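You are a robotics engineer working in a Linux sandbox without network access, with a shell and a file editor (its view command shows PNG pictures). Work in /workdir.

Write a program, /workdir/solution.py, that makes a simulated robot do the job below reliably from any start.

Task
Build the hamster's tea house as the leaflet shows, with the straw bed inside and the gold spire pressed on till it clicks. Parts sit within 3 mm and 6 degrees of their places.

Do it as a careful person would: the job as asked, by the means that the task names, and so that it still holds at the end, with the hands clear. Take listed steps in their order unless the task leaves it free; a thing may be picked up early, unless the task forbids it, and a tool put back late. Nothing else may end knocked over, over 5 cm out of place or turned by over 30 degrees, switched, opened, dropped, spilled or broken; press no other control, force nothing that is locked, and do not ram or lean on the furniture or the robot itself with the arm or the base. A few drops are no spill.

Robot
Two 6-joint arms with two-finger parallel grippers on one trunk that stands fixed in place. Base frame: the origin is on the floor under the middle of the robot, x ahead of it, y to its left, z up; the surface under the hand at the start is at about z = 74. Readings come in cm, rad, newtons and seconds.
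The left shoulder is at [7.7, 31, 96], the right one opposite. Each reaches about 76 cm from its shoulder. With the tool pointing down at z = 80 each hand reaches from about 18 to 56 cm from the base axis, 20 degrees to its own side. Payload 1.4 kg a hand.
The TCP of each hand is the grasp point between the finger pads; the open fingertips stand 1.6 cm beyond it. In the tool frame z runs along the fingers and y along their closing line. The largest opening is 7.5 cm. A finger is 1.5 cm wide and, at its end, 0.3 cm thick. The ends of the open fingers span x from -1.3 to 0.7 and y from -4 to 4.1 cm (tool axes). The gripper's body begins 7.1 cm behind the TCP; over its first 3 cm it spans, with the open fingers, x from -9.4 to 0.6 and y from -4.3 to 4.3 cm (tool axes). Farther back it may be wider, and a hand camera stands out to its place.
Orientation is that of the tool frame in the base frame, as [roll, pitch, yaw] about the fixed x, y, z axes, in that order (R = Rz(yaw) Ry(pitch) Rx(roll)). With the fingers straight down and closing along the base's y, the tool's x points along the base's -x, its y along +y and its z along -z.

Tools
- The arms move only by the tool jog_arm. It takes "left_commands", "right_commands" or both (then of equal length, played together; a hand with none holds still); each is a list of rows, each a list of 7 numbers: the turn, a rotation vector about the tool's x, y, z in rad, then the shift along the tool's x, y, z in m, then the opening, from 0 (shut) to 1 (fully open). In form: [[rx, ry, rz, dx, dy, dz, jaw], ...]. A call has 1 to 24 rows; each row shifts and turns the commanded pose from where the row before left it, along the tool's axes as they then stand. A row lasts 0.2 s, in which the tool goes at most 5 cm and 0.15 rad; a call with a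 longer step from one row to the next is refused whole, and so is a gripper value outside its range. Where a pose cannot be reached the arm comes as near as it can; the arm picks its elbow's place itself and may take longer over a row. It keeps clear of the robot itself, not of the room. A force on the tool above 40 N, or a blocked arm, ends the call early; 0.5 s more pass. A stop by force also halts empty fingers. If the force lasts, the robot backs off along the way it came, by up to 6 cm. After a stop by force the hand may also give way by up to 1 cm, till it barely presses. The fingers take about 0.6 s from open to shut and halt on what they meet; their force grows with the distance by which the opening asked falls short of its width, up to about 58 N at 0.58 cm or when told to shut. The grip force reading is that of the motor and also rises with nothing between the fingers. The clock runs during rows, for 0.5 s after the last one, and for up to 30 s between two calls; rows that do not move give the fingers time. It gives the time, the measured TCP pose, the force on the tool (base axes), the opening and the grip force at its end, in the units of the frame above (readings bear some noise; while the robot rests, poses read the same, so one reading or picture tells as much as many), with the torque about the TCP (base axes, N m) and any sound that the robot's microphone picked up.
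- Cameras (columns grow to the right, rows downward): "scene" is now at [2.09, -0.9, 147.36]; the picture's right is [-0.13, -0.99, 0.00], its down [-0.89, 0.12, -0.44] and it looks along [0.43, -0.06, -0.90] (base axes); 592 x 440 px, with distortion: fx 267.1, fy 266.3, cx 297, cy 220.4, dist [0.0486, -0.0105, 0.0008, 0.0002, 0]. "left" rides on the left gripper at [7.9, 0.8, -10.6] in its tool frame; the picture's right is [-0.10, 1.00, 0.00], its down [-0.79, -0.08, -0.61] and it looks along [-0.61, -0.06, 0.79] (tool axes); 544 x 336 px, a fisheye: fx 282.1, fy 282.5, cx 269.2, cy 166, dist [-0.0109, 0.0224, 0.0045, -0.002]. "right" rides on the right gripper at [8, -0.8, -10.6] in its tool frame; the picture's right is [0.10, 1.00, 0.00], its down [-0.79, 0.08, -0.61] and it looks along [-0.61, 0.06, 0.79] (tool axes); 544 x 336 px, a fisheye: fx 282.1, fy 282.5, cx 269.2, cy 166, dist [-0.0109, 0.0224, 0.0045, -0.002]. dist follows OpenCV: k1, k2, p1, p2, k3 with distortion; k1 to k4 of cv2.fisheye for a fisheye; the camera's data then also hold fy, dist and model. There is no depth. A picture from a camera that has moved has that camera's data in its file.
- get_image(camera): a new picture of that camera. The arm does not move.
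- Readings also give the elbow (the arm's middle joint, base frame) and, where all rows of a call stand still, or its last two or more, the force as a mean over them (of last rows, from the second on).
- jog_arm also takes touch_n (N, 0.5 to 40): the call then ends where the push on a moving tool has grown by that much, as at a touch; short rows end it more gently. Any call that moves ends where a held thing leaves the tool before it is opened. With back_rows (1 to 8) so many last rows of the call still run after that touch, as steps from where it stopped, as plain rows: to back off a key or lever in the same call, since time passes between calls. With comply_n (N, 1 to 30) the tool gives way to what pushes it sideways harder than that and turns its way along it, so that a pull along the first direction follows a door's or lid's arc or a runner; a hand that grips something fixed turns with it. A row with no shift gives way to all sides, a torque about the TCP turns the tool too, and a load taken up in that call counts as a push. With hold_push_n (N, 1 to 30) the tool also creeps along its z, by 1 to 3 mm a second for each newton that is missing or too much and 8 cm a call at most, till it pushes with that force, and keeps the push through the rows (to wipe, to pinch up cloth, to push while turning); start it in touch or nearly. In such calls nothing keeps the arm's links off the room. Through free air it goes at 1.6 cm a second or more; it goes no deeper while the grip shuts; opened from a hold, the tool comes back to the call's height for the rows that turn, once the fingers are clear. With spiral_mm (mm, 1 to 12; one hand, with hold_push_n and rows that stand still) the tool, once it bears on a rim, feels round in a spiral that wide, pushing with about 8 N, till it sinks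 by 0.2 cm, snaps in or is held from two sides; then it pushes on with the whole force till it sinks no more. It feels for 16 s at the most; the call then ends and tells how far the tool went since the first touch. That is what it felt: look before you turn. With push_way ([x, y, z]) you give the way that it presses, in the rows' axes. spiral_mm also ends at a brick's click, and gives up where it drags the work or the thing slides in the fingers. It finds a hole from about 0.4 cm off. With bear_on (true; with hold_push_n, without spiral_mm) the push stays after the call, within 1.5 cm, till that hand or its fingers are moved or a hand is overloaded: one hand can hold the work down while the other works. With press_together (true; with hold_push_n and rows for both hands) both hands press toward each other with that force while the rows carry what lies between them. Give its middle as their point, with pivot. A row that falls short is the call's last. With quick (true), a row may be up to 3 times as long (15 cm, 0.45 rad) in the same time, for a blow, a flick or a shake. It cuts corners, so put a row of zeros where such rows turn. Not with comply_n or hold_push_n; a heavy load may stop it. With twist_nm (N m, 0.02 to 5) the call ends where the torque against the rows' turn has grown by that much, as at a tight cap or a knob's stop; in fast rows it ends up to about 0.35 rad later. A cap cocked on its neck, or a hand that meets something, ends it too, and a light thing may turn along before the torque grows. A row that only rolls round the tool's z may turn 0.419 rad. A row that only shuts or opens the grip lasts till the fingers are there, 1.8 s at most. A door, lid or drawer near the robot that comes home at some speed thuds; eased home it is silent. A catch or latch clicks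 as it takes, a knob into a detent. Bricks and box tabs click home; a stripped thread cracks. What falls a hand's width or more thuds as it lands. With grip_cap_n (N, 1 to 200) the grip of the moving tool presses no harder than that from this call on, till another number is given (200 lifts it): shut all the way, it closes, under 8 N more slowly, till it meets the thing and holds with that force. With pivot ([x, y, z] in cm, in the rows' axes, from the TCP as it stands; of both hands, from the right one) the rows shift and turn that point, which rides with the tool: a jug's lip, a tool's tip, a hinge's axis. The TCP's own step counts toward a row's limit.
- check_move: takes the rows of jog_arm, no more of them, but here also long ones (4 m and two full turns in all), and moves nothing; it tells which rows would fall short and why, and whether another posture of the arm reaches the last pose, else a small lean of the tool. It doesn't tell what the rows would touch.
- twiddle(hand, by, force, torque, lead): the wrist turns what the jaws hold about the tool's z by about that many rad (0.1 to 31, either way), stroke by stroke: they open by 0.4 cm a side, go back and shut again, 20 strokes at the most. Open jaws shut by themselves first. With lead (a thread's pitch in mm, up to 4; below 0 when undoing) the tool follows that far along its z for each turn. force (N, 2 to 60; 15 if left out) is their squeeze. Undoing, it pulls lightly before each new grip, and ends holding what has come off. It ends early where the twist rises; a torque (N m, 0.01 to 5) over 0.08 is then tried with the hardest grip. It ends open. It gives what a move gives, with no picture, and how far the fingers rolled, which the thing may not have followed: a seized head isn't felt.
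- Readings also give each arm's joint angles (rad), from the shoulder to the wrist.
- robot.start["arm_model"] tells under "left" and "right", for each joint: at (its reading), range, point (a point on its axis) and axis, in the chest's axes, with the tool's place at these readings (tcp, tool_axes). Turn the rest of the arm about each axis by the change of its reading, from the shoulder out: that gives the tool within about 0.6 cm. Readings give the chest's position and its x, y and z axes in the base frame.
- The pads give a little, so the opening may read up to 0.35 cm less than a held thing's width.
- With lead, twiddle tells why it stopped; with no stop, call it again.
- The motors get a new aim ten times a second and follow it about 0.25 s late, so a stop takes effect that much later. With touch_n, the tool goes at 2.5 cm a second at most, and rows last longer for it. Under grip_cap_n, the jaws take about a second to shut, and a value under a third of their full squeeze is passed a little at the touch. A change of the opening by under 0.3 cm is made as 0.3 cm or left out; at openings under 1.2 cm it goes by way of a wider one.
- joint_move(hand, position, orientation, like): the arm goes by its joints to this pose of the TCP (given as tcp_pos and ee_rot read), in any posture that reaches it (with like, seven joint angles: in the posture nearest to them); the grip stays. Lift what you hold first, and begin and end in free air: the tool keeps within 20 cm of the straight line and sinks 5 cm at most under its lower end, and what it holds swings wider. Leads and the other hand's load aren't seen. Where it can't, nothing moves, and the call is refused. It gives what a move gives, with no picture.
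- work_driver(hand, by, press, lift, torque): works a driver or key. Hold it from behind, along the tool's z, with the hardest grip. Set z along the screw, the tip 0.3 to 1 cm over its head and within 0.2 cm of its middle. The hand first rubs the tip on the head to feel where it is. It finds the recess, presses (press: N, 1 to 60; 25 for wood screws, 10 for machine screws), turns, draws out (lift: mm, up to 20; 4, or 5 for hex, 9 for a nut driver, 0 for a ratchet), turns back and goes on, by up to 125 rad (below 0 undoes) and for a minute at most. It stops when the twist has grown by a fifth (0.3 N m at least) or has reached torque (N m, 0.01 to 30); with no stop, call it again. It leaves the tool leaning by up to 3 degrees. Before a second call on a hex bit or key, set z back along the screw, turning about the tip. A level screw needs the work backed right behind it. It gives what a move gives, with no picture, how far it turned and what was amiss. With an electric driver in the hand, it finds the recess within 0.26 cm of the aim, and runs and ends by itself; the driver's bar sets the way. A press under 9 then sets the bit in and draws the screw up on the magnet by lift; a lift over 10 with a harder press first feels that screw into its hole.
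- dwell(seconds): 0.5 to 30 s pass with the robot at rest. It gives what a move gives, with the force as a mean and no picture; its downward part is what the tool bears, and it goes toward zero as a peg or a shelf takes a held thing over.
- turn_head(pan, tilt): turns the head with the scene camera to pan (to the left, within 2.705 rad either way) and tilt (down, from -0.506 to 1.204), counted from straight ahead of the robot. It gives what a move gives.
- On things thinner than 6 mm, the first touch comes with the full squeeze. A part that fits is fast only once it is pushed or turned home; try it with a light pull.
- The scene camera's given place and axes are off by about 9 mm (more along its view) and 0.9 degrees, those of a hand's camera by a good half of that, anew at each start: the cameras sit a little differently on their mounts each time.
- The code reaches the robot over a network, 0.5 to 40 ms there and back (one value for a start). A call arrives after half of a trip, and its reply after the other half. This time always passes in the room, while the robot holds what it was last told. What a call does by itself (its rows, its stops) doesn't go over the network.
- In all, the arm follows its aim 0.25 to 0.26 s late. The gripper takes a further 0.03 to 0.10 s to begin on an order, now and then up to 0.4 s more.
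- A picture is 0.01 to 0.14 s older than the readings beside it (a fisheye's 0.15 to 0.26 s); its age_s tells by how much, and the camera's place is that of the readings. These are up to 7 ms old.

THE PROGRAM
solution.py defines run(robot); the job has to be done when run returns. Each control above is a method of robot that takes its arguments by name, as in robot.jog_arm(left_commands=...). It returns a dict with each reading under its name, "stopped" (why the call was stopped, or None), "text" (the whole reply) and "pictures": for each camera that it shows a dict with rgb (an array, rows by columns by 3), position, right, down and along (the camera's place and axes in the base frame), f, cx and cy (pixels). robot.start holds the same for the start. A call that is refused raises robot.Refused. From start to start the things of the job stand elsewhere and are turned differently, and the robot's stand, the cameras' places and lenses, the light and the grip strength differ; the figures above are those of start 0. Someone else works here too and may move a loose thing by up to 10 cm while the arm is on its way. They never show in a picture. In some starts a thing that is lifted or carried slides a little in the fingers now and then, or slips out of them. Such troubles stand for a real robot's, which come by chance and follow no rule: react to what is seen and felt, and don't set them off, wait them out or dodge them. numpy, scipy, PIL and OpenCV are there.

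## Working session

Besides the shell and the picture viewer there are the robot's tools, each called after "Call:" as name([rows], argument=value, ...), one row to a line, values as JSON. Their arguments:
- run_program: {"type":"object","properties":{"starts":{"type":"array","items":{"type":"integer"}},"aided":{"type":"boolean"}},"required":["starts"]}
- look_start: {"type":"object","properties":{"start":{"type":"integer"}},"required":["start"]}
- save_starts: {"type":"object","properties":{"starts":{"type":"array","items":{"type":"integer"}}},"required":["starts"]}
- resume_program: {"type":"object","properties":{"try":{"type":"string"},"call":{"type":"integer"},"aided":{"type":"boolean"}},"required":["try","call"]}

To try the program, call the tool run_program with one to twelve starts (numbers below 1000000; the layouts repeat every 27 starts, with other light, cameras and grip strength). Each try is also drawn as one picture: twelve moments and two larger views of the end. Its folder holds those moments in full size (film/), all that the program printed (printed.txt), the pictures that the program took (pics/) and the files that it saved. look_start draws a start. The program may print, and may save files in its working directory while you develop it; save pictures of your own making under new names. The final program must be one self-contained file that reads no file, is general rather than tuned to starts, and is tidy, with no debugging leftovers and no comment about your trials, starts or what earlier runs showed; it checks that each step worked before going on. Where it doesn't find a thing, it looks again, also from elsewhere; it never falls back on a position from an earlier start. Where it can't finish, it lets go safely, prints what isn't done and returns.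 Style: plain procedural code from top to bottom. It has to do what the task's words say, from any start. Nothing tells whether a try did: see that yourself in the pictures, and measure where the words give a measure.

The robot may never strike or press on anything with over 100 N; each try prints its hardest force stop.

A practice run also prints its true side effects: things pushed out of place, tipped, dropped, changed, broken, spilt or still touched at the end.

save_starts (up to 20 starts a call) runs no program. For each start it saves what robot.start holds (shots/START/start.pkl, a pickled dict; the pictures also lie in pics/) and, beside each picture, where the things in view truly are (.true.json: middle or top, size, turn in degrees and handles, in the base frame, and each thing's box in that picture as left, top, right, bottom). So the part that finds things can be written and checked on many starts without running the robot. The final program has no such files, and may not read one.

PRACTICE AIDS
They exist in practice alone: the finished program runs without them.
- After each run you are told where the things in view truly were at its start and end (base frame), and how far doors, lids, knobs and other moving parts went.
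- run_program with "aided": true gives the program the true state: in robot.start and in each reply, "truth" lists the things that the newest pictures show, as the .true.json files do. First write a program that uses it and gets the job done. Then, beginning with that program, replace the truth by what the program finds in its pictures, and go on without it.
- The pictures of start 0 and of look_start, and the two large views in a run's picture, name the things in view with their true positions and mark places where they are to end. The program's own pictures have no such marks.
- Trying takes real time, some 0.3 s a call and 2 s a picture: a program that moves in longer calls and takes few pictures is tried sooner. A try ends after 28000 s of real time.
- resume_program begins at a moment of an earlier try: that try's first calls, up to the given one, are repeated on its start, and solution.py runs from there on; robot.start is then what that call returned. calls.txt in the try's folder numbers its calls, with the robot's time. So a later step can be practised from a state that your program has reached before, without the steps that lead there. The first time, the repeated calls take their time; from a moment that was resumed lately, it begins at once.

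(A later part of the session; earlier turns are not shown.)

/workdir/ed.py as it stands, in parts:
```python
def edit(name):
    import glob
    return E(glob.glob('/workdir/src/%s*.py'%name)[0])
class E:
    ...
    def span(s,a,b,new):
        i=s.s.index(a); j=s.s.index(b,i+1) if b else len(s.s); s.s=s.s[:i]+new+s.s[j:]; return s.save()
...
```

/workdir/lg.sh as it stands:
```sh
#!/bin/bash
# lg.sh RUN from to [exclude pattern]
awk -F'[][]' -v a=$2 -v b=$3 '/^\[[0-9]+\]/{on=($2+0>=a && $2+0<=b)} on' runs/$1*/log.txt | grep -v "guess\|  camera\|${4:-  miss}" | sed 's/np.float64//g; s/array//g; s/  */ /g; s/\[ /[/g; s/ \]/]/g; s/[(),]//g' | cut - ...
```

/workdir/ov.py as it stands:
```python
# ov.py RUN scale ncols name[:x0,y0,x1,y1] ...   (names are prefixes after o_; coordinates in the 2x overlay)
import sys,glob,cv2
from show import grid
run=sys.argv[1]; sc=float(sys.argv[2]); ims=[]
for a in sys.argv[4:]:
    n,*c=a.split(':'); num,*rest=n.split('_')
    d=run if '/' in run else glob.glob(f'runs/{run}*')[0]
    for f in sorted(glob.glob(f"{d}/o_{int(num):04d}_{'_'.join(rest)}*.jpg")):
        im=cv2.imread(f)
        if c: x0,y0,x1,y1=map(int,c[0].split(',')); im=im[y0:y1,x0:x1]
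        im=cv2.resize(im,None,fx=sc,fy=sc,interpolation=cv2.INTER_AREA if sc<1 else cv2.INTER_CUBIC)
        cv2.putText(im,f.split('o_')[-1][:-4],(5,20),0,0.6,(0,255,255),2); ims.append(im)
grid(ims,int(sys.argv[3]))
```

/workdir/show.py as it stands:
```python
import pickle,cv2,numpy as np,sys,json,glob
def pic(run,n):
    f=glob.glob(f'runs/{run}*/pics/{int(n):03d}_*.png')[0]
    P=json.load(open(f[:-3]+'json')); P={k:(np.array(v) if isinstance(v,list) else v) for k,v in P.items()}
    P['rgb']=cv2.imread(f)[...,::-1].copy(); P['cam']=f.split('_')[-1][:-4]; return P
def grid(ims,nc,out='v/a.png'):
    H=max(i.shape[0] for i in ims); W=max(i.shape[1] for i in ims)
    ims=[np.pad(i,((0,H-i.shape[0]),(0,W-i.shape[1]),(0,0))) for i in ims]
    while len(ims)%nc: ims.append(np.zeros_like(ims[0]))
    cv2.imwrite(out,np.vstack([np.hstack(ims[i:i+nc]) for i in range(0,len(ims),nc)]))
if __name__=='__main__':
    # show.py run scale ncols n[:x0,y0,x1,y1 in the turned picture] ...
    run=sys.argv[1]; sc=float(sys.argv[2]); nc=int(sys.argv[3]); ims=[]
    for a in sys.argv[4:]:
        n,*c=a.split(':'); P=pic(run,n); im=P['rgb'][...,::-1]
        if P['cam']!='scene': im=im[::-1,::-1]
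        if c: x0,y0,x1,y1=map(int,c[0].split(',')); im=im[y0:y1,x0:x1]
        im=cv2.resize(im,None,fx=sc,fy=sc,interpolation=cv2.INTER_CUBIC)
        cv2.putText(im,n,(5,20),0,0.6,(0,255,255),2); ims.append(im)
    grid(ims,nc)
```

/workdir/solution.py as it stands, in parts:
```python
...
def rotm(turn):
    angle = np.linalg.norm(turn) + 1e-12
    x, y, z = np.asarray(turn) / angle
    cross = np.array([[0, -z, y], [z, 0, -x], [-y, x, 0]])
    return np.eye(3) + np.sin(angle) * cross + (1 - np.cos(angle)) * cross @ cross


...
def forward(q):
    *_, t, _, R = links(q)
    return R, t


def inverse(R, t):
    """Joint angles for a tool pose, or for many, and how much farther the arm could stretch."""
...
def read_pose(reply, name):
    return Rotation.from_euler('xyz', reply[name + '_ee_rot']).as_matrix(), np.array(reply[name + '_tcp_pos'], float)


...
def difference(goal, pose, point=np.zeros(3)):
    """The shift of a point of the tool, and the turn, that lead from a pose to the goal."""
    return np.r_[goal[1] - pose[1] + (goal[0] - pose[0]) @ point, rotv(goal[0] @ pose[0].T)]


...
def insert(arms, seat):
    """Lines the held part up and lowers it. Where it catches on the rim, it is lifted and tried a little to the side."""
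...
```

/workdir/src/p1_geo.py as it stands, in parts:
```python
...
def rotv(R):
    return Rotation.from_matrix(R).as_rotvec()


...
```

```bash
cd /workdir; cat > /tmp/m3.py <<'E'
import sys,pickle,glob,numpy as np
sys.path.insert(0,'/workdir')
import solution as s
np.set_printoptions(precision=2,suppress=True,linewidth=200)
def series(run,hand,dr,dt):
    d=glob.glob('/workdir/runs/'+run+'*')[0]
    rec=pickle.load(open(d+'/rec.pkl','rb'))
    foot=np.array([6,30*(1 if hand=='left' else -1),96.]); last=None; aim=None; rows=0; out=[]
    for n,name,k,r in rec:
        if isinstance(r,str) or hand+'_tcp_pos' not in r: continue
        R,t=s.read_pose(r,hand); q=s.inverse(R,t-foot)[0]
        cmd=[]
        if name=='joint_move' and k['hand']==hand:
            aim=aim2=(s.Rotation.from_euler('xyz',k['orientation']).as_matrix(),np.array(k['position'])-foot)
        if name=='jog_arm' and hand+'_commands' in k and aim is not None:
            for row in k[hand+'_commands']:
                aim=(aim[0]@s.rotm(row[:3]),aim[1]+aim[0]@np.array(row[3:6])*100); cmd.append(s.inverse(*aim)[0]); rows+=1
                aim2=(aim2[0]@s.rotm(np.round(row[:3],dr)),aim2[1]+aim2[0]@np.round(row[3:6],dt)*100)
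            if len(cmd)==3 and np.abs(cmd[0]-last).max()<1e-4:
                F=np.array(r.get(hand+'_mean force',r[hand+'_contact_force'])); T=np.array(r[hand+'_wrist_torque'])*100
                J=np.array([s.difference(s.forward(q+1e-5*a),s.forward(q)) for a in np.eye(6)])*1e5
                tau=(s.inverse(*aim2)[0]-q)*s.STIFFNESS
                W=-np.linalg.solve(J,tau)
                out.append((n,*F,*T,*W))
        last=q
    return np.array(out)
for dr,dt in ((9,9),(4,4),(3,4),(9,4),(5,4),(4,9)):
    A=np.vstack([series(r,h,dr,dt) for r,h in (('017_start36','right'),('017_start36','left'),('017_start32','left'),('017_start30','right'))])
    print(dr,dt,np.array([np.corrcoef(A[:,1+j],A[:,7+j])[0,1] for j in range(6)]),A[:,7:13].std(0),A[:,1:7].std(0))
A=series('017_start36','right',4,4); print(A[::8])
E
python3 /tmp/m3.py
```

```text
9 9 [-0.17 -0.18 -0.13 -0.37 -0.52 -0.1 ] [ 33.15  19.66  14.79 503.92 849.93  37.55] [3.06 2.07 1.09 3.07 3.73 2.48]
4 4 [0.33 0.41 0.32 0.48 0.6  0.06] [ 37.75  22.91  17.07 594.14 973.55  37.27] [3.06 2.07 1.09 3.07 3.73 2.48]
3 4 [-0.21 -0.28 -0.17 -0.38 -0.48 -0.1 ] [  42.36   26.32   19.36  678.59 1089.53   60.78] [3.06 2.07 1.09 3.07 3.73 2.48]
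9 4 [0.3  0.37 0.27 0.47 0.58 0.04] [ 36.6   22.16  16.38 573.62 944.44  33.26] [3.06 2.07 1.09 3.07 3.73 2.48]
5 4 [0.3  0.37 0.27 0.47 0.58 0.04] [ 36.55  22.14  16.35 573.04 943.2   33.15] [3.06 2.07 1.09 3.07 3.73 2.48]
4 9 [-0.14 -0.13 -0.09 -0.35 -0.5  -0.08] [ 29.19  17.26  12.99 442.06 748.05  34.39] [3.06 2.07 1.09 3.07 3.73 2.48]
[[  18.      1.54    0.48    0.64    0.     -1.      1.      0.88    0.61    0.51  -13.76   22.74    0.78]
 [  75.      0.39    0.62   -0.2     3.     -2.     -1.     -0.64   -1.31   -0.31   33.82  -18.91    6.63]
 [ 139.     -0.48   -0.87   -0.49    0.      1.     -1.      0.21    0.     -0.24    2.7     1.79    2.64]
 [ 203.      0.44   -0.64    0.32   -3.     -2.      0.     -0.4    -1.76   -0.     39.03  -12.16    9.41]
 [ 267.     -0.43   -0.96   -0.14    1.     -2.      3.     -0.04   -0.77    0.02   17.85   -2.09    6.43]
 [ 331.     -0.09    0.25   -0.42   -1.     -1.      3.      0.22    0.08   -0.12   -0.2     2.92    3.74]
 [ 395.     -0.37   -0.88   -0.52    2.     -3.     -1.     -1.05   -1.86   -0.47   48.83  -31.51    8.45]
 [ 459.     -1.31   -2.4     0.1     2.     -1.      1.     -3.07   -4.85   -0.73  121.88  -81.76   14.2 ]
 [ 523.     -1.32   -2.28   -0.42    2.     -2.      1.     -3.46   -5.87   -0.86  146.45  -93.14   17.41]
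 [ 594.     -1.01   -0.66   -0.44    4.     -4.     -2.     -5.42   -3.58   -1.18   85.05 -148.18   23.94]
 [ 713.     -5.48   -1.86   -1.5     2.     -6.      2.    -16.77   -5.89   -4.72  147.95 -431.46   -2.12]
 [ 761.     -3.09   -1.53   -0.95    2.     -3.      0.    -17.81   -6.04   -4.38  155.81 -458.08  -10.32]
 [ 809.     -6.68   -2.18   -1.64    3.     -6.      0.    -14.68   -5.14   -3.26  130.29 -374.53   -4.11]
 [ 868.     -6.53   -2.18   -1.76    3.     -6.      1.    -13.31   -4.57   -3.61  117.03 -340.76    0.46]
 [ 931.     -6.27   -2.45   -1.82    4.     -8.      2.    -10.08   -4.14   -2.81  102.92 -260.85    0.35]
 [ 994.     -3.15   -1.44   -0.17   -2.     -8.     -4.    -18.22   -6.34   -3.72  159.81 -465.43   -8.81]
 [1219.     -5.03   -2.11   -2.04    6.     -7.     -2.    -11.17   -5.74   -5.05  138.36 -308.73   24.15]
 [1265.     -4.64   -2.39   -2.39   -1.     -5.     -1.    -12.99   -6.83   -6.28  164.87 -361.99   33.39]
 [1342.     -4.18   -2.21   -2.11    4.     -4.      2.    -12.23   -6.38   -5.88  154.82 -346.01   29.9 ]]
```

```bash
cd /workdir; cat ed.py; cat > /tmp/e.py <<'E'
from ed import edit
e=edit('p4')
e.span("        turn = rotv(R0.T @ R)\n","    for first in range(0, len(rows), 24):","""        count = int(max(np.linalg.norm(rotv(R0.T @ R)) / 0.145, np.linalg.norm(t - t0) / 4.8)) + 1
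        for left in range(count, 0, -1):  # the robot takes rows to four decimals
            turn, shift = np.round(rotv(R0.T @ R) / left, 4), np.round((t - t0) @ R0 / left / 100, 4)
            rows.append([*turn.tolist(), *shift.tolist(), float(arm['jaw'])])
            R0, t0 = R0 @ rotm(turn), t0 + R0 @ shift * 100
""")
E
sed -n 1,40p ed.py >/dev/null; ./lg.sh 017_start36 20 110 "  miss\|widen\|follow" 170; grep guess runs/017_start36/log.txt | sed -n 1,200p | awk -F'[][]' '$2>=40 && $2<=70' | cut -c1-170
```

```text
def edit(name):
    import glob
    return E(glob.glob('/workdir/src/%s*.py'%name)[0])
class E:
    def __init__(s,p): s.p=p; s.s=open(p).read()
    def sub(s,a,b):
        assert s.s.count(a)==1,(s.s.count(a),a); s.s=s.s.replace(a,b); return s.save()
    def span(s,a,b,new):
        i=s.s.index(a); j=s.s.index(b,i+1) if b else len(s.s); s.s=s.s[:i]+new+s.s[j:]; return s.save()
    def func(s,name,new):
        import re
        m=re.search(r'^def %s\(.*?(?=^\S|\Z)'%name,s.s,re.S|re.M) if False else None
        i=s.s.index('def %s('%name); lines=s.s[i:].split('\n'); k=1
        while k<len(lines) and (lines[k]=='' or lines[k][0]==' '): k+=1
        s.s=s.s[:i]+(new.strip('\n')+'\n\n\n' if new else '')+'\n'.join(lines[k:]); return s.save()
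    def save(s): open(s.p,'w').write(s.s); return s
[21] look ['right' 0.79 [-2.39 0.53 0.  -2.36 0.67 0.08]]
[22] ===== surveyed robot t 40.40 real 71.68 cpu 6.40
[23] find spire 0.52 t [-14.4 -9.63 1.06] r [11.8 107.2 -8.6]
[27] look ['right' 0.78 [0.32 0.13 0.13 -0.1  -0.17 -0.08]]
[27] find spire 0.83 t [-14.54 -9.81 1.05] r [-2.4 107.6 1.8]
[27] hemmed in spire False
[27] hemmed in storey False
[27] hemmed in pointed roof False
[27] ===== step 0 bed robot t 47.60 real 91.45 cpu 9.28
[27] plan right 1.73 open 7.50 lean 29.99 t [-14.07 19.54 2.21] r [-43.2 144.5 11.6] to t [1.5 0. 1.2] r [0. 0. 0.] 0.3 0
[31] look ['right' 0.72 [-0.05 -0.25 -0.4  -0.92 -0.45 0.12]]
[31] part bed 0.45 [0.01 0.05 0.03 0.19 -0.17 -0.16] t [-13.47 19.98 0.04] r [0.1 -0.2 33.1]
[31] find bed 0.40 t [-13.49 19.97 0.04] r [0.3 -0.2 33.1]
[34] find bed 0.55 t [-13.48 19.93 0.] r [-0. 0. 33.1]
[38] look ['left' 0.86 [0.76 -0.44 0.19 -0.25 -0.48 0.12]]
[38] find bed 0.72 t [-13.37 19.95 -0.05] r [0.1 0.3 34.3]
[38] plan right 1.98 open 7.50 lean 29.77 t [-14.6 19.1 2.17] r [-44.5 144.5 12.1] to t [1.5 0. 1.2] r [0. 0. 0.] 0.3 0
[44] look ['right' 0.75 [-0.08 -0.03 -0.01 -0.07 0.04 0.06]]
[44] part bed 0.45 [-0.02 0.12 0.02 0.17 -0.48 -0.17] t [-13.39 20.07 -0.03] r [0.1 -0.2 34.1]
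[44] find bed 0.42 t [-13.44 20.01 0.02] r [-0.1 -0.2 33.9]
[47] look ['right' 0.7 [-0.13 -0.08 -0.18 -0.26 0.11 0.07]]
[47] part bed 0.45 [-0.03 -0.05 0.02 0.03 0.11 0.13] t [-13.47 19.97 0.04] r [-0. -0.1 34.]
[47] find bed 0.00 t [-13.47 19.97 0.04] r [-0. -0.1 34.]
[50] find bed 0.58 t [-13.65 19.76 -0.] r [-0. -0. 42.6]
[54] look ['left' 0.87 [0.  0.05 -0.01 0.03 -0.  0.12]]
[54] find bed 0.72 t [-13.37 19.94 -0.05] r [0.2 0.3 34.1]
[54] plan right 1.98 open 7.50 lean 29.78 t [-14.6 19.09 2.17] r [-44.2 144.5 12.1] to t [1.5 0. 1.2] r [0. 0. 0.] 0.3 0
[60] look ['right' 0.77 [0.22 0.08 0.18 0.3  -0.16 -0.12]]
[60] part bed 0.51 [-0.06 0.1 0.03 0.04 -0.44 -0.06] t [-13.43 20.03 -0.02] r [0.1 -0.2 34.]
[63] look ['right' 0.69 [-0.17 -0.08 -0.18 -0.31 0.2  0.12]]
[63] part bed 0.43 [0. -0.04 0.02 0.02 0.09 0.33] t [-13.42 20. 0.01] r [0.1 -0.1 34.4]
[63] find bed 0.00 t [-13.42 20. 0.01] r [0.1 -0.1 34.4]
[66] find bed 0.58 t [-13.65 19.75 -0.] r [-0. -0. 42.6]
[70] look ['left' 0.87 [-0.02 -0.04 -0.02 -0.01 0.01 -0.06]]
[70] find bed 0.73 t [-13.36 19.94 -0.06] r [0.2 0.4 34.2]
[70] plan right 2.03 open 7.50 lean 29.66 t [-14.58 19.09 2.17] r [-44.4 144.6 12.1] to t [1.5 0. 1.2] r [0. 0. 0.] 0.3 0
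[76] look ['right' 0.76 [0.14 0.11 0.18 0.31 -0.19 -0.09]]
[76] part bed 0.55 [-0.05 0.12 0.03 0.06 -0.5 0.03] t [-13.41 20.06 -0.03] r [0.1 -0.1 34.2]
[79] look ['right' 0.64 [-0.14 -0.11 -0.16 -0.23 0.09 0.02]]
[79] part bed 0.42 [0.03 0.01 0.01 -0.18 0.06 0.08] t [-13.37 20.07 -0.01] r [-0.1 0. 34.3]
[79] find bed 0.00 t [-13.37 20.07 -0.01] r [-0.1 0. 34.3]
[82] find bed 0.57 t [-13.61 19.8 -0.] r [0. 0. 40.8]
[86] look ['left' 0.87 [0.03 0.05 0.04 0.03 -0.05 0.]]
[86] find bed 0.74 t [-13.36 19.94 -0.06] r [0.2 0.3 34.1]
[86] plan right 2.01 open 7.50 lean 29.72 t [-14.59 19.09 2.16] r [-44.3 144.6 12.1] to t [1.5 0. 1.2] r [0. 0. 0.] 0.3 0
[92] look ['right' 0.74 [0.11 0.06 0.17 0.21 -0.14 -0.04]]
[92] part bed 0.47 [-0.04 0.13 0.02 0.09 -0.52 0.12] t [-13.4 20.06 -0.03] r [0.1 -0.2 34.3]
[92] find bed 0.40 t [-13.45 19.99 0.03] r [-0.1 -0.1 34.]
[95] look ['right' 0.64 [-0.07 -0.13 -0.19 -0.23 0.11 -0.05]]
[95] part bed 0.40 [-0.02 -0.02 0.02 0.19 0.1 0.38] t [-13.47 19.97 0.05] r [0.1 -0. 34.4]
[95] find bed 0.00 t [-13.47 19.97 0.05] r [0.1 -0. 34.4]
[98] find bed 0.55 t [-13.48 19.92 0.] r [-0. 0. 33.2]
[102] look ['left' 0.88 [-0.03 -0.06 -0.02 -0.09 0.02 -0.03]]
[102] find bed 0.72 t [-13.36 19.94 -0.05] r [0.2 0.3 34.1]
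[102] plan right 2.00 open 7.50 lean 29.77 t [-14.59 19.09 2.17] r [-44.3 144.5 12.1] to t [1.5 0. 1.2] r [0. 0. 0.] 0.3 0
[108] look ['right' 0.74 [0.03 0.16 0.2  0.28 -0.11 0.12]]
[108] part bed 0.46 [-0.04 0.11 0.02 0.15 -0.31 0.3] t [-13.4 20.05 -0.03] r [0.3 -0. 34.4]
[108] find bed 0.39 t [-13.43 20.01 0.] r [0.1 -0. 34.2]
[108] TROUBLE the bed does not lie still
[44]     guess bed [-12.75  21.75   0.3 ] 0.34 0.41 t [-13.41  20.04  -0.  ] r [-0.1 -0.3 33.8]
[44]     guess bed [-12.75  21.75   0.3 ] 0.33 0.41 t [-13.44  20.01   0.03] r [-0.2 -0.2 33.7]
[44]     guess bed [-12.75  21.75   0.3 ] 0.31 0.42 t [-13.44  20.01   0.02] r [-0.1 -0.2 33.9]
[44]     guess bed [-12.75  21.75   0.3 ] 0.30 0.22 t [-13.15  21.53  -0.  ] r [  0.1   0.  124.4]
[44]     guess bed [-12.75  21.75   0.3 ] 0.29 0.41 t [-13.44  20.01   0.03] r [-0.2 -0.3 33.7]
[44]     guess bed [-9.  19.5  0.3] 0.33 0.40 t [-13.41  20.04  -0.  ] r [-0.1 -0.3 33.8]
[50]     guess bed [-13.25  20.     0.3 ] 0.43 0.54 t [-13.49  19.91   0.04] r [-0.  -0.1 34.1]
[50]     guess bed [-13.25  20.     0.3 ] 0.46 0.47 t [-13.7   20.01  -0.  ] r [-0.  -0.  58.3]
[50]     guess bed [-13.25  20.     0.3 ] 0.46 0.58 t [-13.65  19.76  -0.  ] r [-0.  -0.  42.6]
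[50]     guess bed [-13.25  20.     0.3 ] 0.45 0.55 t [-13.49  19.93   0.  ] r [-0.   0.  33.3]
[50]     guess bed [-13.25  20.     0.3 ] 0.44 0.47 t [-13.65  19.95  -0.  ] r [ 0.  0. 72.]
[54]     guess bed [-13.25  19.75   0.3 ] 0.54 0.72 t [-13.37  19.94  -0.05] r [ 0.2  0.3 34.1]
[54]     guess bed [-13.25  19.75   0.3 ] 0.64 0.72 t [-13.37  19.94  -0.05] r [ 0.1  0.3 34.1]
[54]     guess bed [-13.25  19.75   0.3 ] 0.58 0.72 t [-13.37  19.94  -0.05] r [ 0.2  0.3 34.1]
[54]     guess bed [-13.25  19.75   0.3 ] 0.51 0.72 t [-13.37  19.93  -0.05] r [ 0.1  0.3 34.1]
[54]     guess bed [-13.25  19.75   0.3 ] 0.48 0.72 t [-13.37  19.94  -0.05] r [ 0.2  0.2 34.1]
[54]     guess bed [-15.5  23.5   0.3] 0.55 0.72 t [-13.37  19.94  -0.05] r [ 0.2  0.3 34.1]
[54]     guess bed [-15.5  23.5   0.3] 0.56 0.72 t [-13.37  19.94  -0.04] r [ 0.1  0.3 34.1]
[54]     guess bed [-15.5  23.5   0.3] 0.54 0.72 t [-13.37  19.94  -0.05] r [ 0.2  0.3 34.1]
[54]     guess bed [-15.5  23.5   0.3] 0.50 0.72 t [-13.37  19.93  -0.05] r [ 0.   0.3 34.1]
[54]     guess bed [-15.5  23.5   0.3] 0.46 0.71 t [-13.37  19.94  -0.05] r [ 0.2  0.3 34.1]
[66]     guess bed [-13.25  20.     0.3 ] 0.43 0.55 t [-13.47  19.92   0.01] r [ 0.1 -0.1 34.2]
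[66]     guess bed [-13.25  20.     0.3 ] 0.47 0.58 t [-13.65  19.75  -0.  ] r [-0.  -0.  42.6]
[66]     guess bed [-13.25  20.     0.3 ] 0.47 0.43 t [-13.51  19.85   0.  ] r [ 0. -0. 58.]
[66]     guess bed [-13.25  20.     0.3 ] 0.46 0.55 t [-13.48  19.93   0.  ] r [-0.   0.  33.3]
[66]     guess bed [-13.25  20.     0.3 ] 0.45 0.47 t [-13.67  19.94  -0.  ] r [-0.   0.  72.4]
[70]     guess bed [-13.25  19.75   0.3 ] 0.55 0.73 t [-13.36  19.94  -0.06] r [ 0.2  0.4 34.2]
[70]     guess bed [-13.25  19.75   0.3 ] 0.65 0.73 t [-13.36  19.94  -0.06] r [ 0.1  0.4 34.2]
[70]     guess bed [-13.25  19.75   0.3 ] 0.58 0.73 t [-13.36  19.94  -0.06] r [ 0.2  0.4 34.2]
[70]     guess bed [-13.25  19.75   0.3 ] 0.53 0.73 t [-13.36  19.94  -0.05] r [ 0.1  0.4 34.2]
[70]     guess bed [-13.25  19.75   0.3 ] 0.49 0.73 t [-13.36  19.94  -0.06] r [ 0.2  0.4 34.2]
```

```bash
cd /workdir; PYTHONPATH=/workdir python3 /tmp/e.py; python3 ov.py 017_start36 0.7 2 44 47 54_0
```

```text
(no output)
```

View /workdir/v/a.png

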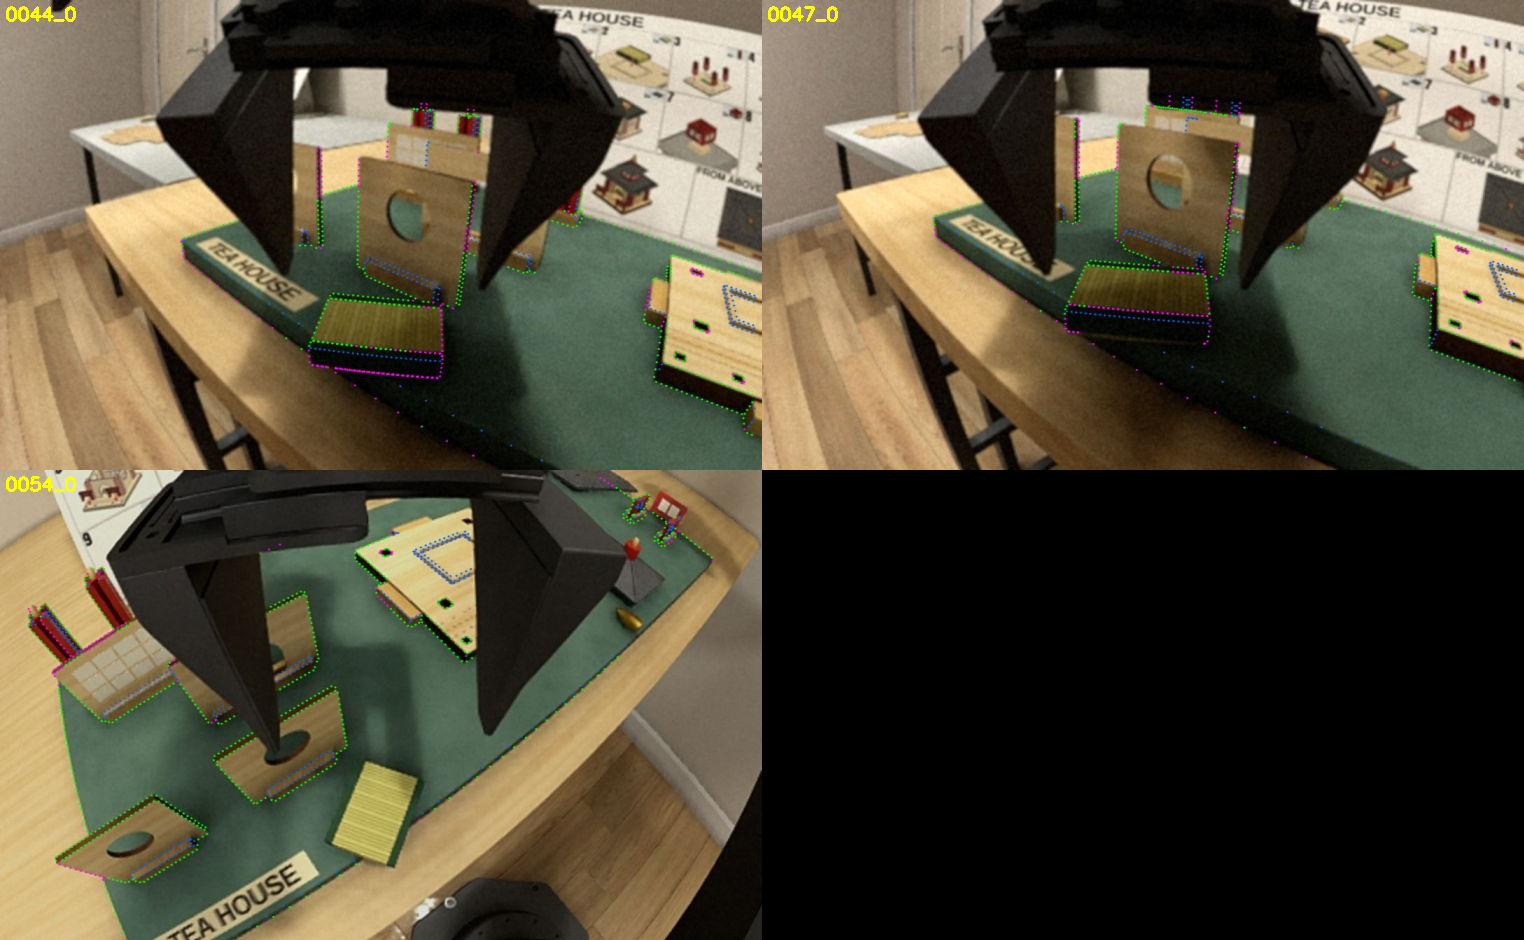

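```bash
cd /workdir; ./lg.sh 017_start39 22 260 "  miss\|widen\|follow\|look " 150 | cut -c1-150 | tail -95
```

```text
[71] part bed 0.89 [-0.09 0.03 -0.03 -0.24 -0.69 -0.09] t [0.12 30.92 -0.05] r [-0.5 -0.3 78.7]
[74] part bed 0.00 [0. 0. 0. 0. 0. 0.] t [0.12 30.92 -0.05] r [-0.5 -0.3 78.7]
[74] find bed 0.00 t [0.12 30.92 -0.05] r [-0.5 -0.3 78.7]
[76] find bed 0.65 t [-0. 30.9 -0.05] r [-0.5 -0.3 78.3]
[80] find bed 0.66 t [0.2 30.88 -0.03] r [0.2 0.1 78.6]
[80] plan left 5.34 open 5.20 lean 29.77 t [-0.4 31.01 2.06] r [14.9 149.6 -3.9] to t [1.5 0. 1.2] r [0. 0. 0.] 0.3 0
[84] part bed 0.86 [-0.09 0.03 -0.04 0.04 -0.71 0.04] t [0.12 30.92 -0.06] r [-0.2 -0.5 78.7]
[87] part bed 0.00 [0. 0. 0. 0. 0. 0.] t [0.12 30.92 -0.06] r [-0.2 -0.5 78.7]
[87] find bed 0.00 t [0.12 30.92 -0.06] r [-0.2 -0.5 78.7]
[89] find bed 0.64 t [-0.03 30.88 -0.] r [-0. 0. 78.1]
[93] find bed 0.65 t [0.2 30.88 -0.03] r [0.2 0.2 78.6]
[93] plan left 5.33 open 5.20 lean 29.77 t [-0.4 31.01 2.06] r [14.9 149.6 -4.] to t [1.5 0. 1.2] r [0. 0. 0.] 0.3 0
[97] part bed 0.89 [-0.1 0.03 -0.03 -0.26 -0.6 0.08] t [0.11 30.92 -0.06] r [-0.4 -0.2 78.7]
[100] part bed 0.00 [0. 0. 0. 0. 0. 0.] t [0.11 30.92 -0.06] r [-0.4 -0.2 78.7]
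[100] find bed 0.00 t [0.11 30.92 -0.06] r [-0.4 -0.2 78.7]
[100] TROUBLE the bed does not lie still
[102] find bed 0.64 t [0.01 30.9 -0.06] r [-0.5 -0.1 78.3]
[106] find bed 0.66 t [0.2 30.89 -0.03] r [0.3 0.1 78.7]
[106] plan left 5.25 open 5.20 lean 29.72 t [-0.41 31.01 2.06] r [14.8 149.6 -3.8] to t [1.5 0. 1.2] r [0. 0. 0.] 0.3 0
[110] part bed 0.82 [-0.07 0.03 -0.03 -0.05 -0.84 -0.09] t [0.13 30.92 -0.06] r [-0.3 -0.5 78.6]
[110] find bed 0.85 t [0.13 30.92 -0.06] r [-0.3 -0.7 78.6]
[113] part bed 0.00 [0. 0. 0. 0. 0. 0.] t [0.13 30.92 -0.06] r [-0.3 -0.7 78.6]
[113] find bed 0.00 t [0.13 30.92 -0.06] r [-0.3 -0.7 78.6]
[115] find bed 0.65 t [0.01 30.91 -0.06] r [-0.4 -0.6 78.2]
[119] find bed 0.65 t [0.19 30.88 -0.03] r [0.2 0.2 78.7]
[119] plan left 5.32 open 5.20 lean 29.73 t [-0.41 31. 2.06] r [14.8 149.6 -3.9] to t [1.5 0. 1.2] r [0. 0. 0.] 0.3 0
[123] part bed 0.83 [-0.07 0.04 -0.03 -0.1 -0.77 -0.04] t [0.13 30.92 -0.06] r [-0.4 -0.4 78.6]
[126] part bed 0.00 [0. 0. 0. 0. 0. 0.] t [0.13 30.92 -0.06] r [-0.4 -0.4 78.6]
[126] find bed 0.00 t [0.13 30.92 -0.06] r [-0.4 -0.4 78.6]
[128] find bed 0.64 t [0.08 30.84 0.] r [-0.1 -0. 74.8]
[132] find bed 0.64 t [0.2 30.88 -0.03] r [0.2 0.1 78.6]
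[132] plan left 5.40 open 5.20 lean 29.80 t [-0.4 31. 2.06] r [14.9 149.6 -3.9] to t [1.5 0. 1.2] r [0. 0. 0.] 0.3 0
[136] part bed 0.85 [-0.09 0.04 -0.03 -0.09 -0.43 -0.05] t [0.11 30.92 -0.06] r [-0.2 -0.2 78.6]
[139] part bed 0.13 [0.09 -0. 0. 0.03 -0.05 -0.47] t [0.2 30.92 -0.06] r [-0.2 -0.2 78.1]
[139] find bed 0.00 t [0.2 30.92 -0.06] r [-0.2 -0.2 78.1]
[141] find bed 0.63 t [-0.01 30.88 -0.] r [0. 0. 79.3]
[145] find bed 0.66 t [0.21 30.88 -0.03] r [0.3 0.1 78.7]
[145] plan left 5.10 open 5.20 lean 29.73 t [-0.39 31. 2.06] r [14.8 149.6 -3.8] to t [1.5 0. 1.2] r [0. 0. 0.] 0.3 0
[149] part bed 0.84 [-0.08 0.03 -0.03 -0.22 -0.97 0.09] t [0.14 30.91 -0.06] r [-0.6 -0.5 78.8]
[152] part bed 0.00 [0. 0. 0. 0. 0. 0.] t [0.14 30.91 -0.06] r [-0.6 -0.5 78.8]
[152] find bed 0.00 t [0.14 30.91 -0.06] r [-0.6 -0.5 78.8]
[154] find bed 0.65 t [-0.01 30.87 0.] r [-0.1 -0. 75.9]
[158] find bed 0.64 t [0.2 30.89 -0.03] r [0.3 0.1 78.7]
[158] plan left 5.35 open 5.20 lean 29.75 t [-0.41 31. 2.05] r [14.8 149.6 -3.8] to t [1.5 0. 1.2] r [0. 0. 0.] 0.3 0
[162] part bed 0.88 [-0.08 0.04 -0.03 -0.12 -0.65 -0.11] t [0.12 30.92 -0.06] r [-0.3 -0.4 78.6]
[165] part bed 0.00 [0. 0. 0. 0. 0. 0.] t [0.12 30.92 -0.06] r [-0.3 -0.4 78.6]
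[165] find bed 0.00 t [0.12 30.92 -0.06] r [-0.3 -0.4 78.6]
[167] find bed 0.64 t [0.01 30.87 0.] r [-0.1 -0. 75.8]
[171] find bed 0.65 t [0.2 30.89 -0.03] r [0.2 0.2 78.7]
[171] plan left 5.26 open 5.20 lean 29.72 t [-0.4 31.01 2.06] r [14.8 149.6 -3.9] to t [1.5 0. 1.2] r [0. 0. 0.] 0.3 0
[175] part bed 0.83 [-0.08 0.03 -0.03 -0.09 -0.73 -0.1] t [0.12 30.92 -0.06] r [-0.3 -0.4 78.6]
[178] part bed 0.00 [0. 0. 0. 0. 0. 0.] t [0.12 30.92 -0.06] r [-0.3 -0.4 78.6]
[178] find bed 0.00 t [0.12 30.92 -0.06] r [-0.3 -0.4 78.6]
[178] TROUBLE the bed does not lie still
[180] find bed 0.63 t [0. 30.9 -0.06] r [-0.4 -0.3 78.3]
[184] find bed 0.66 t [0.22 30.88 -0.08] r [-0.1 -0.1 78.7]
[184] plan left 5.45 open 6.60 lean 22.66 t [-0.31 30.98 2.21] r [15.5 156.7 -3.1] to t [1.5 0. 1.2] r [0. 0. 0.] 0.3 0
[188] part bed 0.82 [-0.11 0.04 0.03 -0.06 -0.37 0.04] t [0.11 30.92 -0.06] r [-0.4 -0.4 78.7]
[188] find bed 0.81 t [0.12 30.92 -0.04] r [-0.7 -0.5 78.7]
[191] part bed 0.78 [0. 0.01 -0.02 -0.04 0.12 -0.06] t [0.12 30.93 -0.06] r [-0.6 -0.4 78.7]
[194] grasp miss [-0.03 0.03 -0.05 -0. -0. 0.]
[195] gap 4.50 force 0.00
[197] STOP left stopped in row 9 left hand: the held thing left the tool; the commanded pose is now the measured one []
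[198] TROUBLE the bed has slipped from the fingers
[203] find bed 0.57 t [4.82 21.42 0.] r [-0. -0. 60.2]
[207] find bed 0.77 t [4.87 21.39 0.] r [-0.6 -0.6 60.9]
[207] TROUBLE there is no way to grip the bed
[209] find bed 0.57 t [4.81 21.42 0.] r [-0. -0. 60.1]
[213] find bed 0.79 t [4.87 21.39 0.01] r [-0.6 -0.4 61.1]
[213] TROUBLE there is no way to grip the bed
[215] find bed 0.58 t [4.87 21.39 0.01] r [-0.6 -0.4 60.2]
[219] find bed 0.80 t [4.87 21.39 0.01] r [-1. -0.7 61.1]
[219] TROUBLE there is no way to grip the bed
[221] find bed 0.57 t [4.82 21.41 0.] r [-0. -0. 60.2]
[225] find bed 0.77 t [4.87 21.39 0.] r [-0.6 -0.5 61.1]
[225] TROUBLE there is no way to grip the bed
[227] find bed 0.57 t [4.82 21.41 0.] r [-0. -0. 60.1]
[231] find bed 0.79 t [4.87 21.4 0.01] r [-0.6 -0.5 61.]
[231] TROUBLE there is no way to grip the bed
[231] Traceback most recent call last:
 File "solution.py" line 1935 in run
 install*step; done.appendk
 ~~~~~~~^^^^^^^
 File "solution.py" line 1910 in install
 bringpart [seat for drop in drops for seat in seats_atpart['kind'] pose depth drop] base
 ~~~~~^^^^^^^^^^^^^^^^^^^^^^^^^^^^^^^^^^^^^^^^^^^^^^^^^^^^^^^^^^^^^^^^^^^^^^^^^^^^^^^^^^^^^^^^^^^^
 File "solution.py" line 1876 in bring
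 arm = pickpart seats
 File "solution.py" line 1591 in pick
 plan = approachpart seats
 File "solution.py" line 1550 in approach
 raise Trouble'there is no way to grip the ' + part['kind']['name']
<run_path>.Trouble: there is no way to grip the bed

[231] ===== end robot t 568.90 real 1016.98 cpu 233.24
```

```bash
cd /workdir; ./lg.sh 017_start39 184 200 "widen" 150; python3 ov.py 017_start39 0.7 2 175 178 191 207_0; python3 - <<'E'
import pickle
rec=pickle.load(open('/workdir/runs/017_start39/rec.pkl','rb'))
for n,name,k,r in rec:
    if n in (194,195,196,197): print(n,len(k.get('left_commands',[])),[k['left_commands'][0][-1]],{a:b for a,b in r.items() if a.startswith('left_') and 'joint' not in a and 'elbow' not in a or a in('heard','t','stopped')})
E
```

```text
[184] look ['left' 0.8 [-0.07 -0.02 0.01 -0.01 0.09 0.14]]
[184] find bed 0.66 t [0.22 30.88 -0.08] r [-0.1 -0.1 78.7]
[184] plan left 5.45 open 6.60 lean 22.66 t [-0.31 30.98 2.21] r [15.5 156.7 -3.1] to t [1.5 0. 1.2] r [0. 0. 0.] 0.3 0
[185] left follow 10 dq [-1. 5. 8. -6. -0. -5.] t [-0.53 31.02 5.86]
[188] look ['left' 0.72 [0.05 -0.01 0.07 -0.01 -0.17 -0.09]]
[188] part bed 0.82 [-0.11 0.04 0.03 -0.06 -0.37 0.04] t [0.11 30.92 -0.06] r [-0.4 -0.4 78.7]
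[188] find bed 0.81 t [0.12 30.92 -0.04] r [-0.7 -0.5 78.7]
[189] left follow 3 dq [-2. 3. 4. -4. -0. -5.] t [-0.55 31.01 3.86]
[191] look ['left' 0.68 [-0.06 0.05 -0.11 0.02 0.16 0.03]]
[191] part bed 0.78 [0. 0.01 -0.02 -0.04 0.12 -0.06] t [0.12 30.93 -0.06] r [-0.6 -0.4 78.7]
[191] miss [1.3 -0.1 -0. -0.1 -0.1 0.1] step [0. 0. 0. -9. 0. 0.] push [0. 0. 0. 0. 0. 0.]
[192] miss [-0.6 0.3 -0.2 -0. 0.2 0.1] step [0. 0. 0. 0. 0. 0.] push [0. 0. 0. 0. 0. 0.]
[193] left follow 2 dq [-2. 7. -5. 3. 2. -3.] t [-0.42 31.02 2.46]
[193] miss [1.1 -0. -2.3 -0.2 -0.4 0.1] step [0. 7. 0. -5. 0. 0.] push [0. 0. 0. 0. 0. 0.]
[194] miss [-0. 0.3 -0.5 -0.1 -0.2 0.1] step [0. 0. 0. 0. 0. 0.] push [0. 0. 0. 0. 0. 0.]
[194] grasp miss [-0.03 0.03 -0.05 -0. -0. 0.]
[195] gap 4.50 force 0.00
[196] left follow 7 dq [0. 11. -5. 4. 0. -0.] t [-0.5 31.02 5.44]
[197] STOP left stopped in row 9 left hand: the held thing left the tool; the commanded pose is now the measured one []
[198] TROUBLE the bed has slipped from the fingers
194 2 [0.8800000000000001] {'stopped': None, 't': 388.3, 'left_tcp_pos': [42.09, 22.11, 77.53], 'left_ee_rot': [3.142, 0.358, 2.962], 'left_contact_force': [2.3, -0.2, -1.1], 'left_wrist_torque': [0.01, -0.05, 0.04], 'left_finger_gap': 6.6, 'left_grip_force': 0.0}
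195 5 [0.0] {'stopped': None, 't': 389.8, 'left_tcp_pos': [42.07, 22.09, 77.53], 'left_ee_rot': [3.142, 0.358, 2.96], 'left_contact_force': [1.9, -0.8, -1.1], 'left_mean force': [2.2, -0.44, 0.05], 'left_wrist_torque': [0.02, 0.05, 0.03], 'left_finger_gap': 4.5, 'left_grip_force': 0.0}
196 10 [0.0] {'stopped': None, 't': 392.5, 'left_tcp_pos': [42.23, 22.11, 80.93], 'left_ee_rot': [3.14, 0.354, 2.96], 'left_contact_force': [3.2, -1.4, -0.7], 'left_wrist_torque': [0.0, 0.02, 0.04], 'left_finger_gap': 4.32, 'left_grip_force': 16.8}
197 22 [0.0] {'stopped': 'stopped in row 9 (left hand): the held thing left the tool; the commanded pose is now the measured one', 't': 396.0, 'left_tcp_pos': [47.54, 7.07, 88.39], 'left_ee_rot': [-3.142, 0.346, 2.264], 'left_contact_force': [-1.3, 0.4, -0.7], 'left_wrist_torque': [0.03, -0.03, -0.04], 'left_finger_gap': 1.5, 'left_grip_force': 0.0}
```

View /workdir/v/a.png

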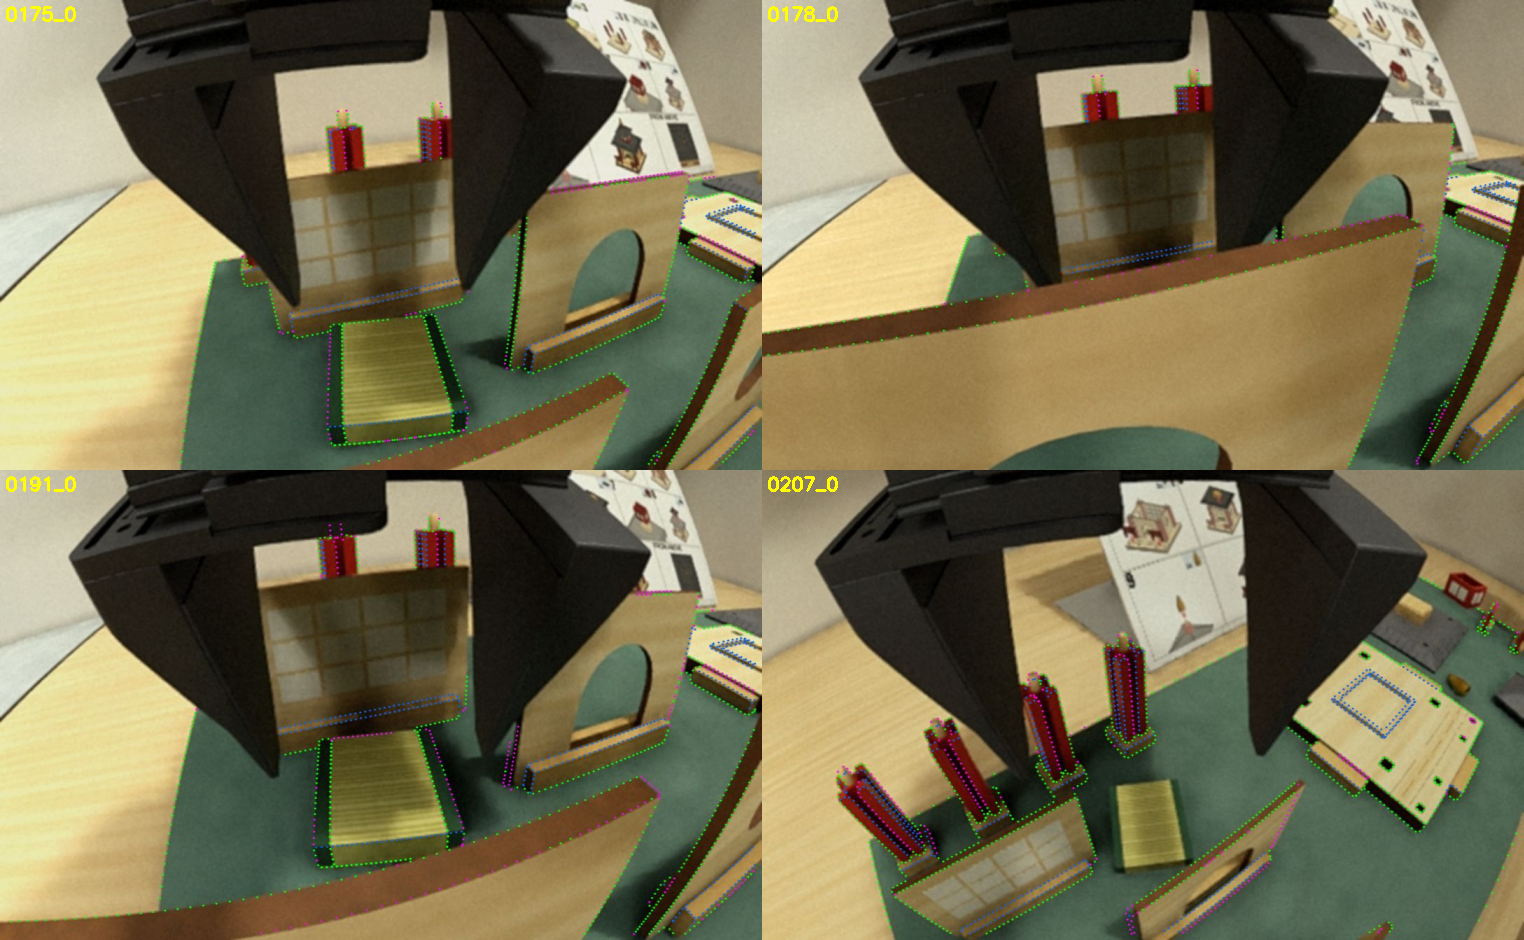

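```bash
cd /workdir; grep "=====" runs/017_start30/log.txt | tail -3;  ./lg.sh 017_start30 905 1100 "  miss\|widen\|follow\|look \|lower " 150 | cut -c1-150 | head -70
```

```text
[868] ===== step 13 pointed roof robot t 1111.10 real 2494.05 cpu 127.34
[924] ===== step 14 spire robot t 1182.30 real 2641.73 cpu 136.61
[1091] ===== end robot t 1481.20 real 3265.02 cpu 227.32
[918] part pointed roof 0.53 [0.01 0. -0. -0.07 0.1 -0.08] t [1.51 -0.01 11.72] r [0.6 0.4 90.2]
[918] lowered 0.00 [-0.04 0.04 -0. 0.04 -0.65 -0.13]
[924] part pointed roof 0.79 [-0.01 -0.06 0.01 -0.2 0.39 0.07] t [1.46 -0.03 11.73] r [0.3 0.3 90.2]
[924] placed 0.79 [0.01 0.06 -0.01 0.2 -0.39 -0.07]
[924] ===== step 14 spire robot t 1182.30 real 2641.73 cpu 136.61
[924] plan right 9.46 open 3.70 lean 10.17 t [3.1 -32.33 1.92] r [-48.6 163.1 4.3] to t [-10.87 -17.13 0.74] r [-100.8 41.8 100.8] 0.0 0.0
[928] part spire 0.82 [-0.13 0.11 -0.04 0.01 0.52 -18.22] t [4.06 -32.08 1.] r [137.2 18. -101.2]
[928] find spire 0.85 t [4.01 -32.05 0.73] r [117.5 18.7 -117.6]
[928] plan right 8.08 open 3.70 lean 44.97 t [2.29 -32.62 1.65] r [-21.2 133.7 8.8] to t [-11.59 -16. 0.19] r [-23.3 0. 178.5] 0 0
[932] part spire 0.83 [0.01 -0. -0. -0.02 0.04 -0.34] t [4.02 -32.06 0.73] r [117.6 18.3 -117.8]
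[935] part spire 0.81 [-0. -0.01 -0.01 -0.03 0.12 0.95] t [4.01 -32.05 0.72] r [117. 19.2 -117.4]
[942] grasp miss [-0. 0.07 0.07 -0.01 0. -0.]
[943] gap 1.40 force 30.40
[947] part spire 0.83 [0. 0. 0.02 0. 1.09 -0.01] t [-11.39 -16.21 1.98] r [22.4 0.3 -178.]
[959] part spire 0.68 [0.24 -0.05 -0.04 -0.06 0.61 -0.03] t [-11.35 -16.04 0.16] r [-22.2 -0.2 178.4]
[959] find spire 0.37 t [-3.88 -32.66 2.13] r [-54.9 96.8 40.1]
[959] TROUBLE the spire has rolled away
[959] plan left 1.30 open 3.70 lean 12.17 t [-11.46 -15.83 2.15] r [165.2 41.8 -12.] to t [1.49 -0.03 15.93] r [-0.2 0.3 -59.8] 0.9 0
[965] part spire 0.58 [-0.04 -0.02 -0.1 3.18 3.24 1.03] t [-11.47 -15.97 0.04] r [17.1 5.4 -178.7]
[965] find spire 0.74 t [-11.1 -15.54 0.73] r [102.7 39.5 -102.8]
[965] plan right 9.37 open 3.70 lean 14.97 t [-12.02 -16.37 1.99] r [-59.6 154.8 7.9] to t [-6.87 -17.13 0.74] r [-100.2 13.2 80.2] 0.0 0.0
[971] part spire 0.44 [0.11 0.05 -0. -0.02 0.01 -0.79] t [-10.98 -15.5 0.73] r [99. 71.1 -121.4]
[971] find spire 0.81 t [-11.63 -16.06 -0.] r [0. -0. 0.7]
[971] plan left 0.95 open 3.70 lean 30.01 t [-11.93 -15.56 1.9] r [75.5 132.6 -20.2] to t [1.49 -0.03 15.93] r [-0.5 0.1 -149.8] 0.9 0
[977] part spire 0.89 [0. -0.06 0.01 0.04 0.13 0.94] t [-11.63 -16.11 0.01] r [-0.2 0.1 -178.4]
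[980] part spire 0.93 [-0.02 0.04 0.02 0.03 0.15 -0.11] t [-11.66 -16.07 0.03] r [-0.4 0.1 -178.5]
[991] grasp miss [0.03 -0.05 0.09 0. 0.01 -0.]
[992] gap 1.37 force 31.60
[994] watch t [-6.48 -15.26 28.92] r [-70.5 122.2 27.2]
[999] part spire 0.58 [-0.01 -0. 0.08 0.02 -0.29 -0.01] t [1.41 0.19 18.38] r [-1.4 0.2 -150.1]
[999] line up 0 [0.09 -0.24 -1.1 -0.08 -1.31 0.22]
[1008] part spire 0.62 [0. -0. 0.01 -0.01 -0.02 0.01] t [1.23 -0.18 17.01] r [-0.4 -0.2 -150.4]
[1008] line up 1 [0.27 0.13 0.28 0.04 -0.54 0.52]
[1023] part spire 0.62 [-0.01 -0. 0. -0. -0.08 0.01] t [1.43 0.17 17.19] r [-0.2 -1.3 -150.]
[1023] line up 2 [0.06 -0.21 0.09 0.72 -0.17 0.16]
[1031] part spire 0.64 [0.01 0. 0.01 -0.01 -0.05 -0.] t [1.45 -0.2 17.11] r [0.8 -0.4 -150.2]
[1031] line up 3 [0.05 0.15 0.18 -0.06 0.38 0.31]
[1039] part spire 0.64 [-0.01 0. -0. -0. -0.01 -0.] t [1.39 -0. 17.16] r [1.2 -0.8 -149.5]
[1039] line up 4 [0.1 -0.04 0.12 0.09 0.71 -0.4]
[1050] part spire 0.62 [-0.01 -0. 0. -0. -0.01 0.] t [1.53 0.09 16.93] r [0.1 -0.4 -149.9]
[1050] line up 5 [-0.03 -0.13 0.35 0.03 -0.14 0.06]
[1055] part spire 0.65 [-0. 0. 0.01 -0. 0.01 -0.] t [1.52 -0.08 17.69] r [0.4 -1.8 -150.2]
[1078] part spire 0.58 [0.02 -0. 0. -0. 0.16 0.01] t [1.52 -0.03 16.03] r [-0.2 -0.6 -149.9]
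[1078] lowered 0.10 [-0.05 -0. -0.1 0.58 0.17 0.03]
[1079] press 5 -0.22 [0.02 -0.05 0.22 0.48 0.04 0.03] F [0.1 -2.2 8.7] False
[1080] press 8 -0.37 [0.05 -0.02 0.37 0.73 0.23 0.09] F [3.0 -2.4 14.2] False
[1081] press 11 -0.56 [0.17 -0.11 0.56 0.59 0.05 0.11] F [1.4 -2.5 15.0] True
[1088] part spire 0.85 [0.02 0.03 -0.03 -0.06 0.13 0.04] t [1.49 -0. 15.9] r [-0.4 0.2 -149.8]
[1088] placed 0.85 [-0.02 -0.03 0.03 0.06 -0.13 -0.04]
[1091] ===== end robot t 1481.20 real 3265.02 cpu 227.32
```

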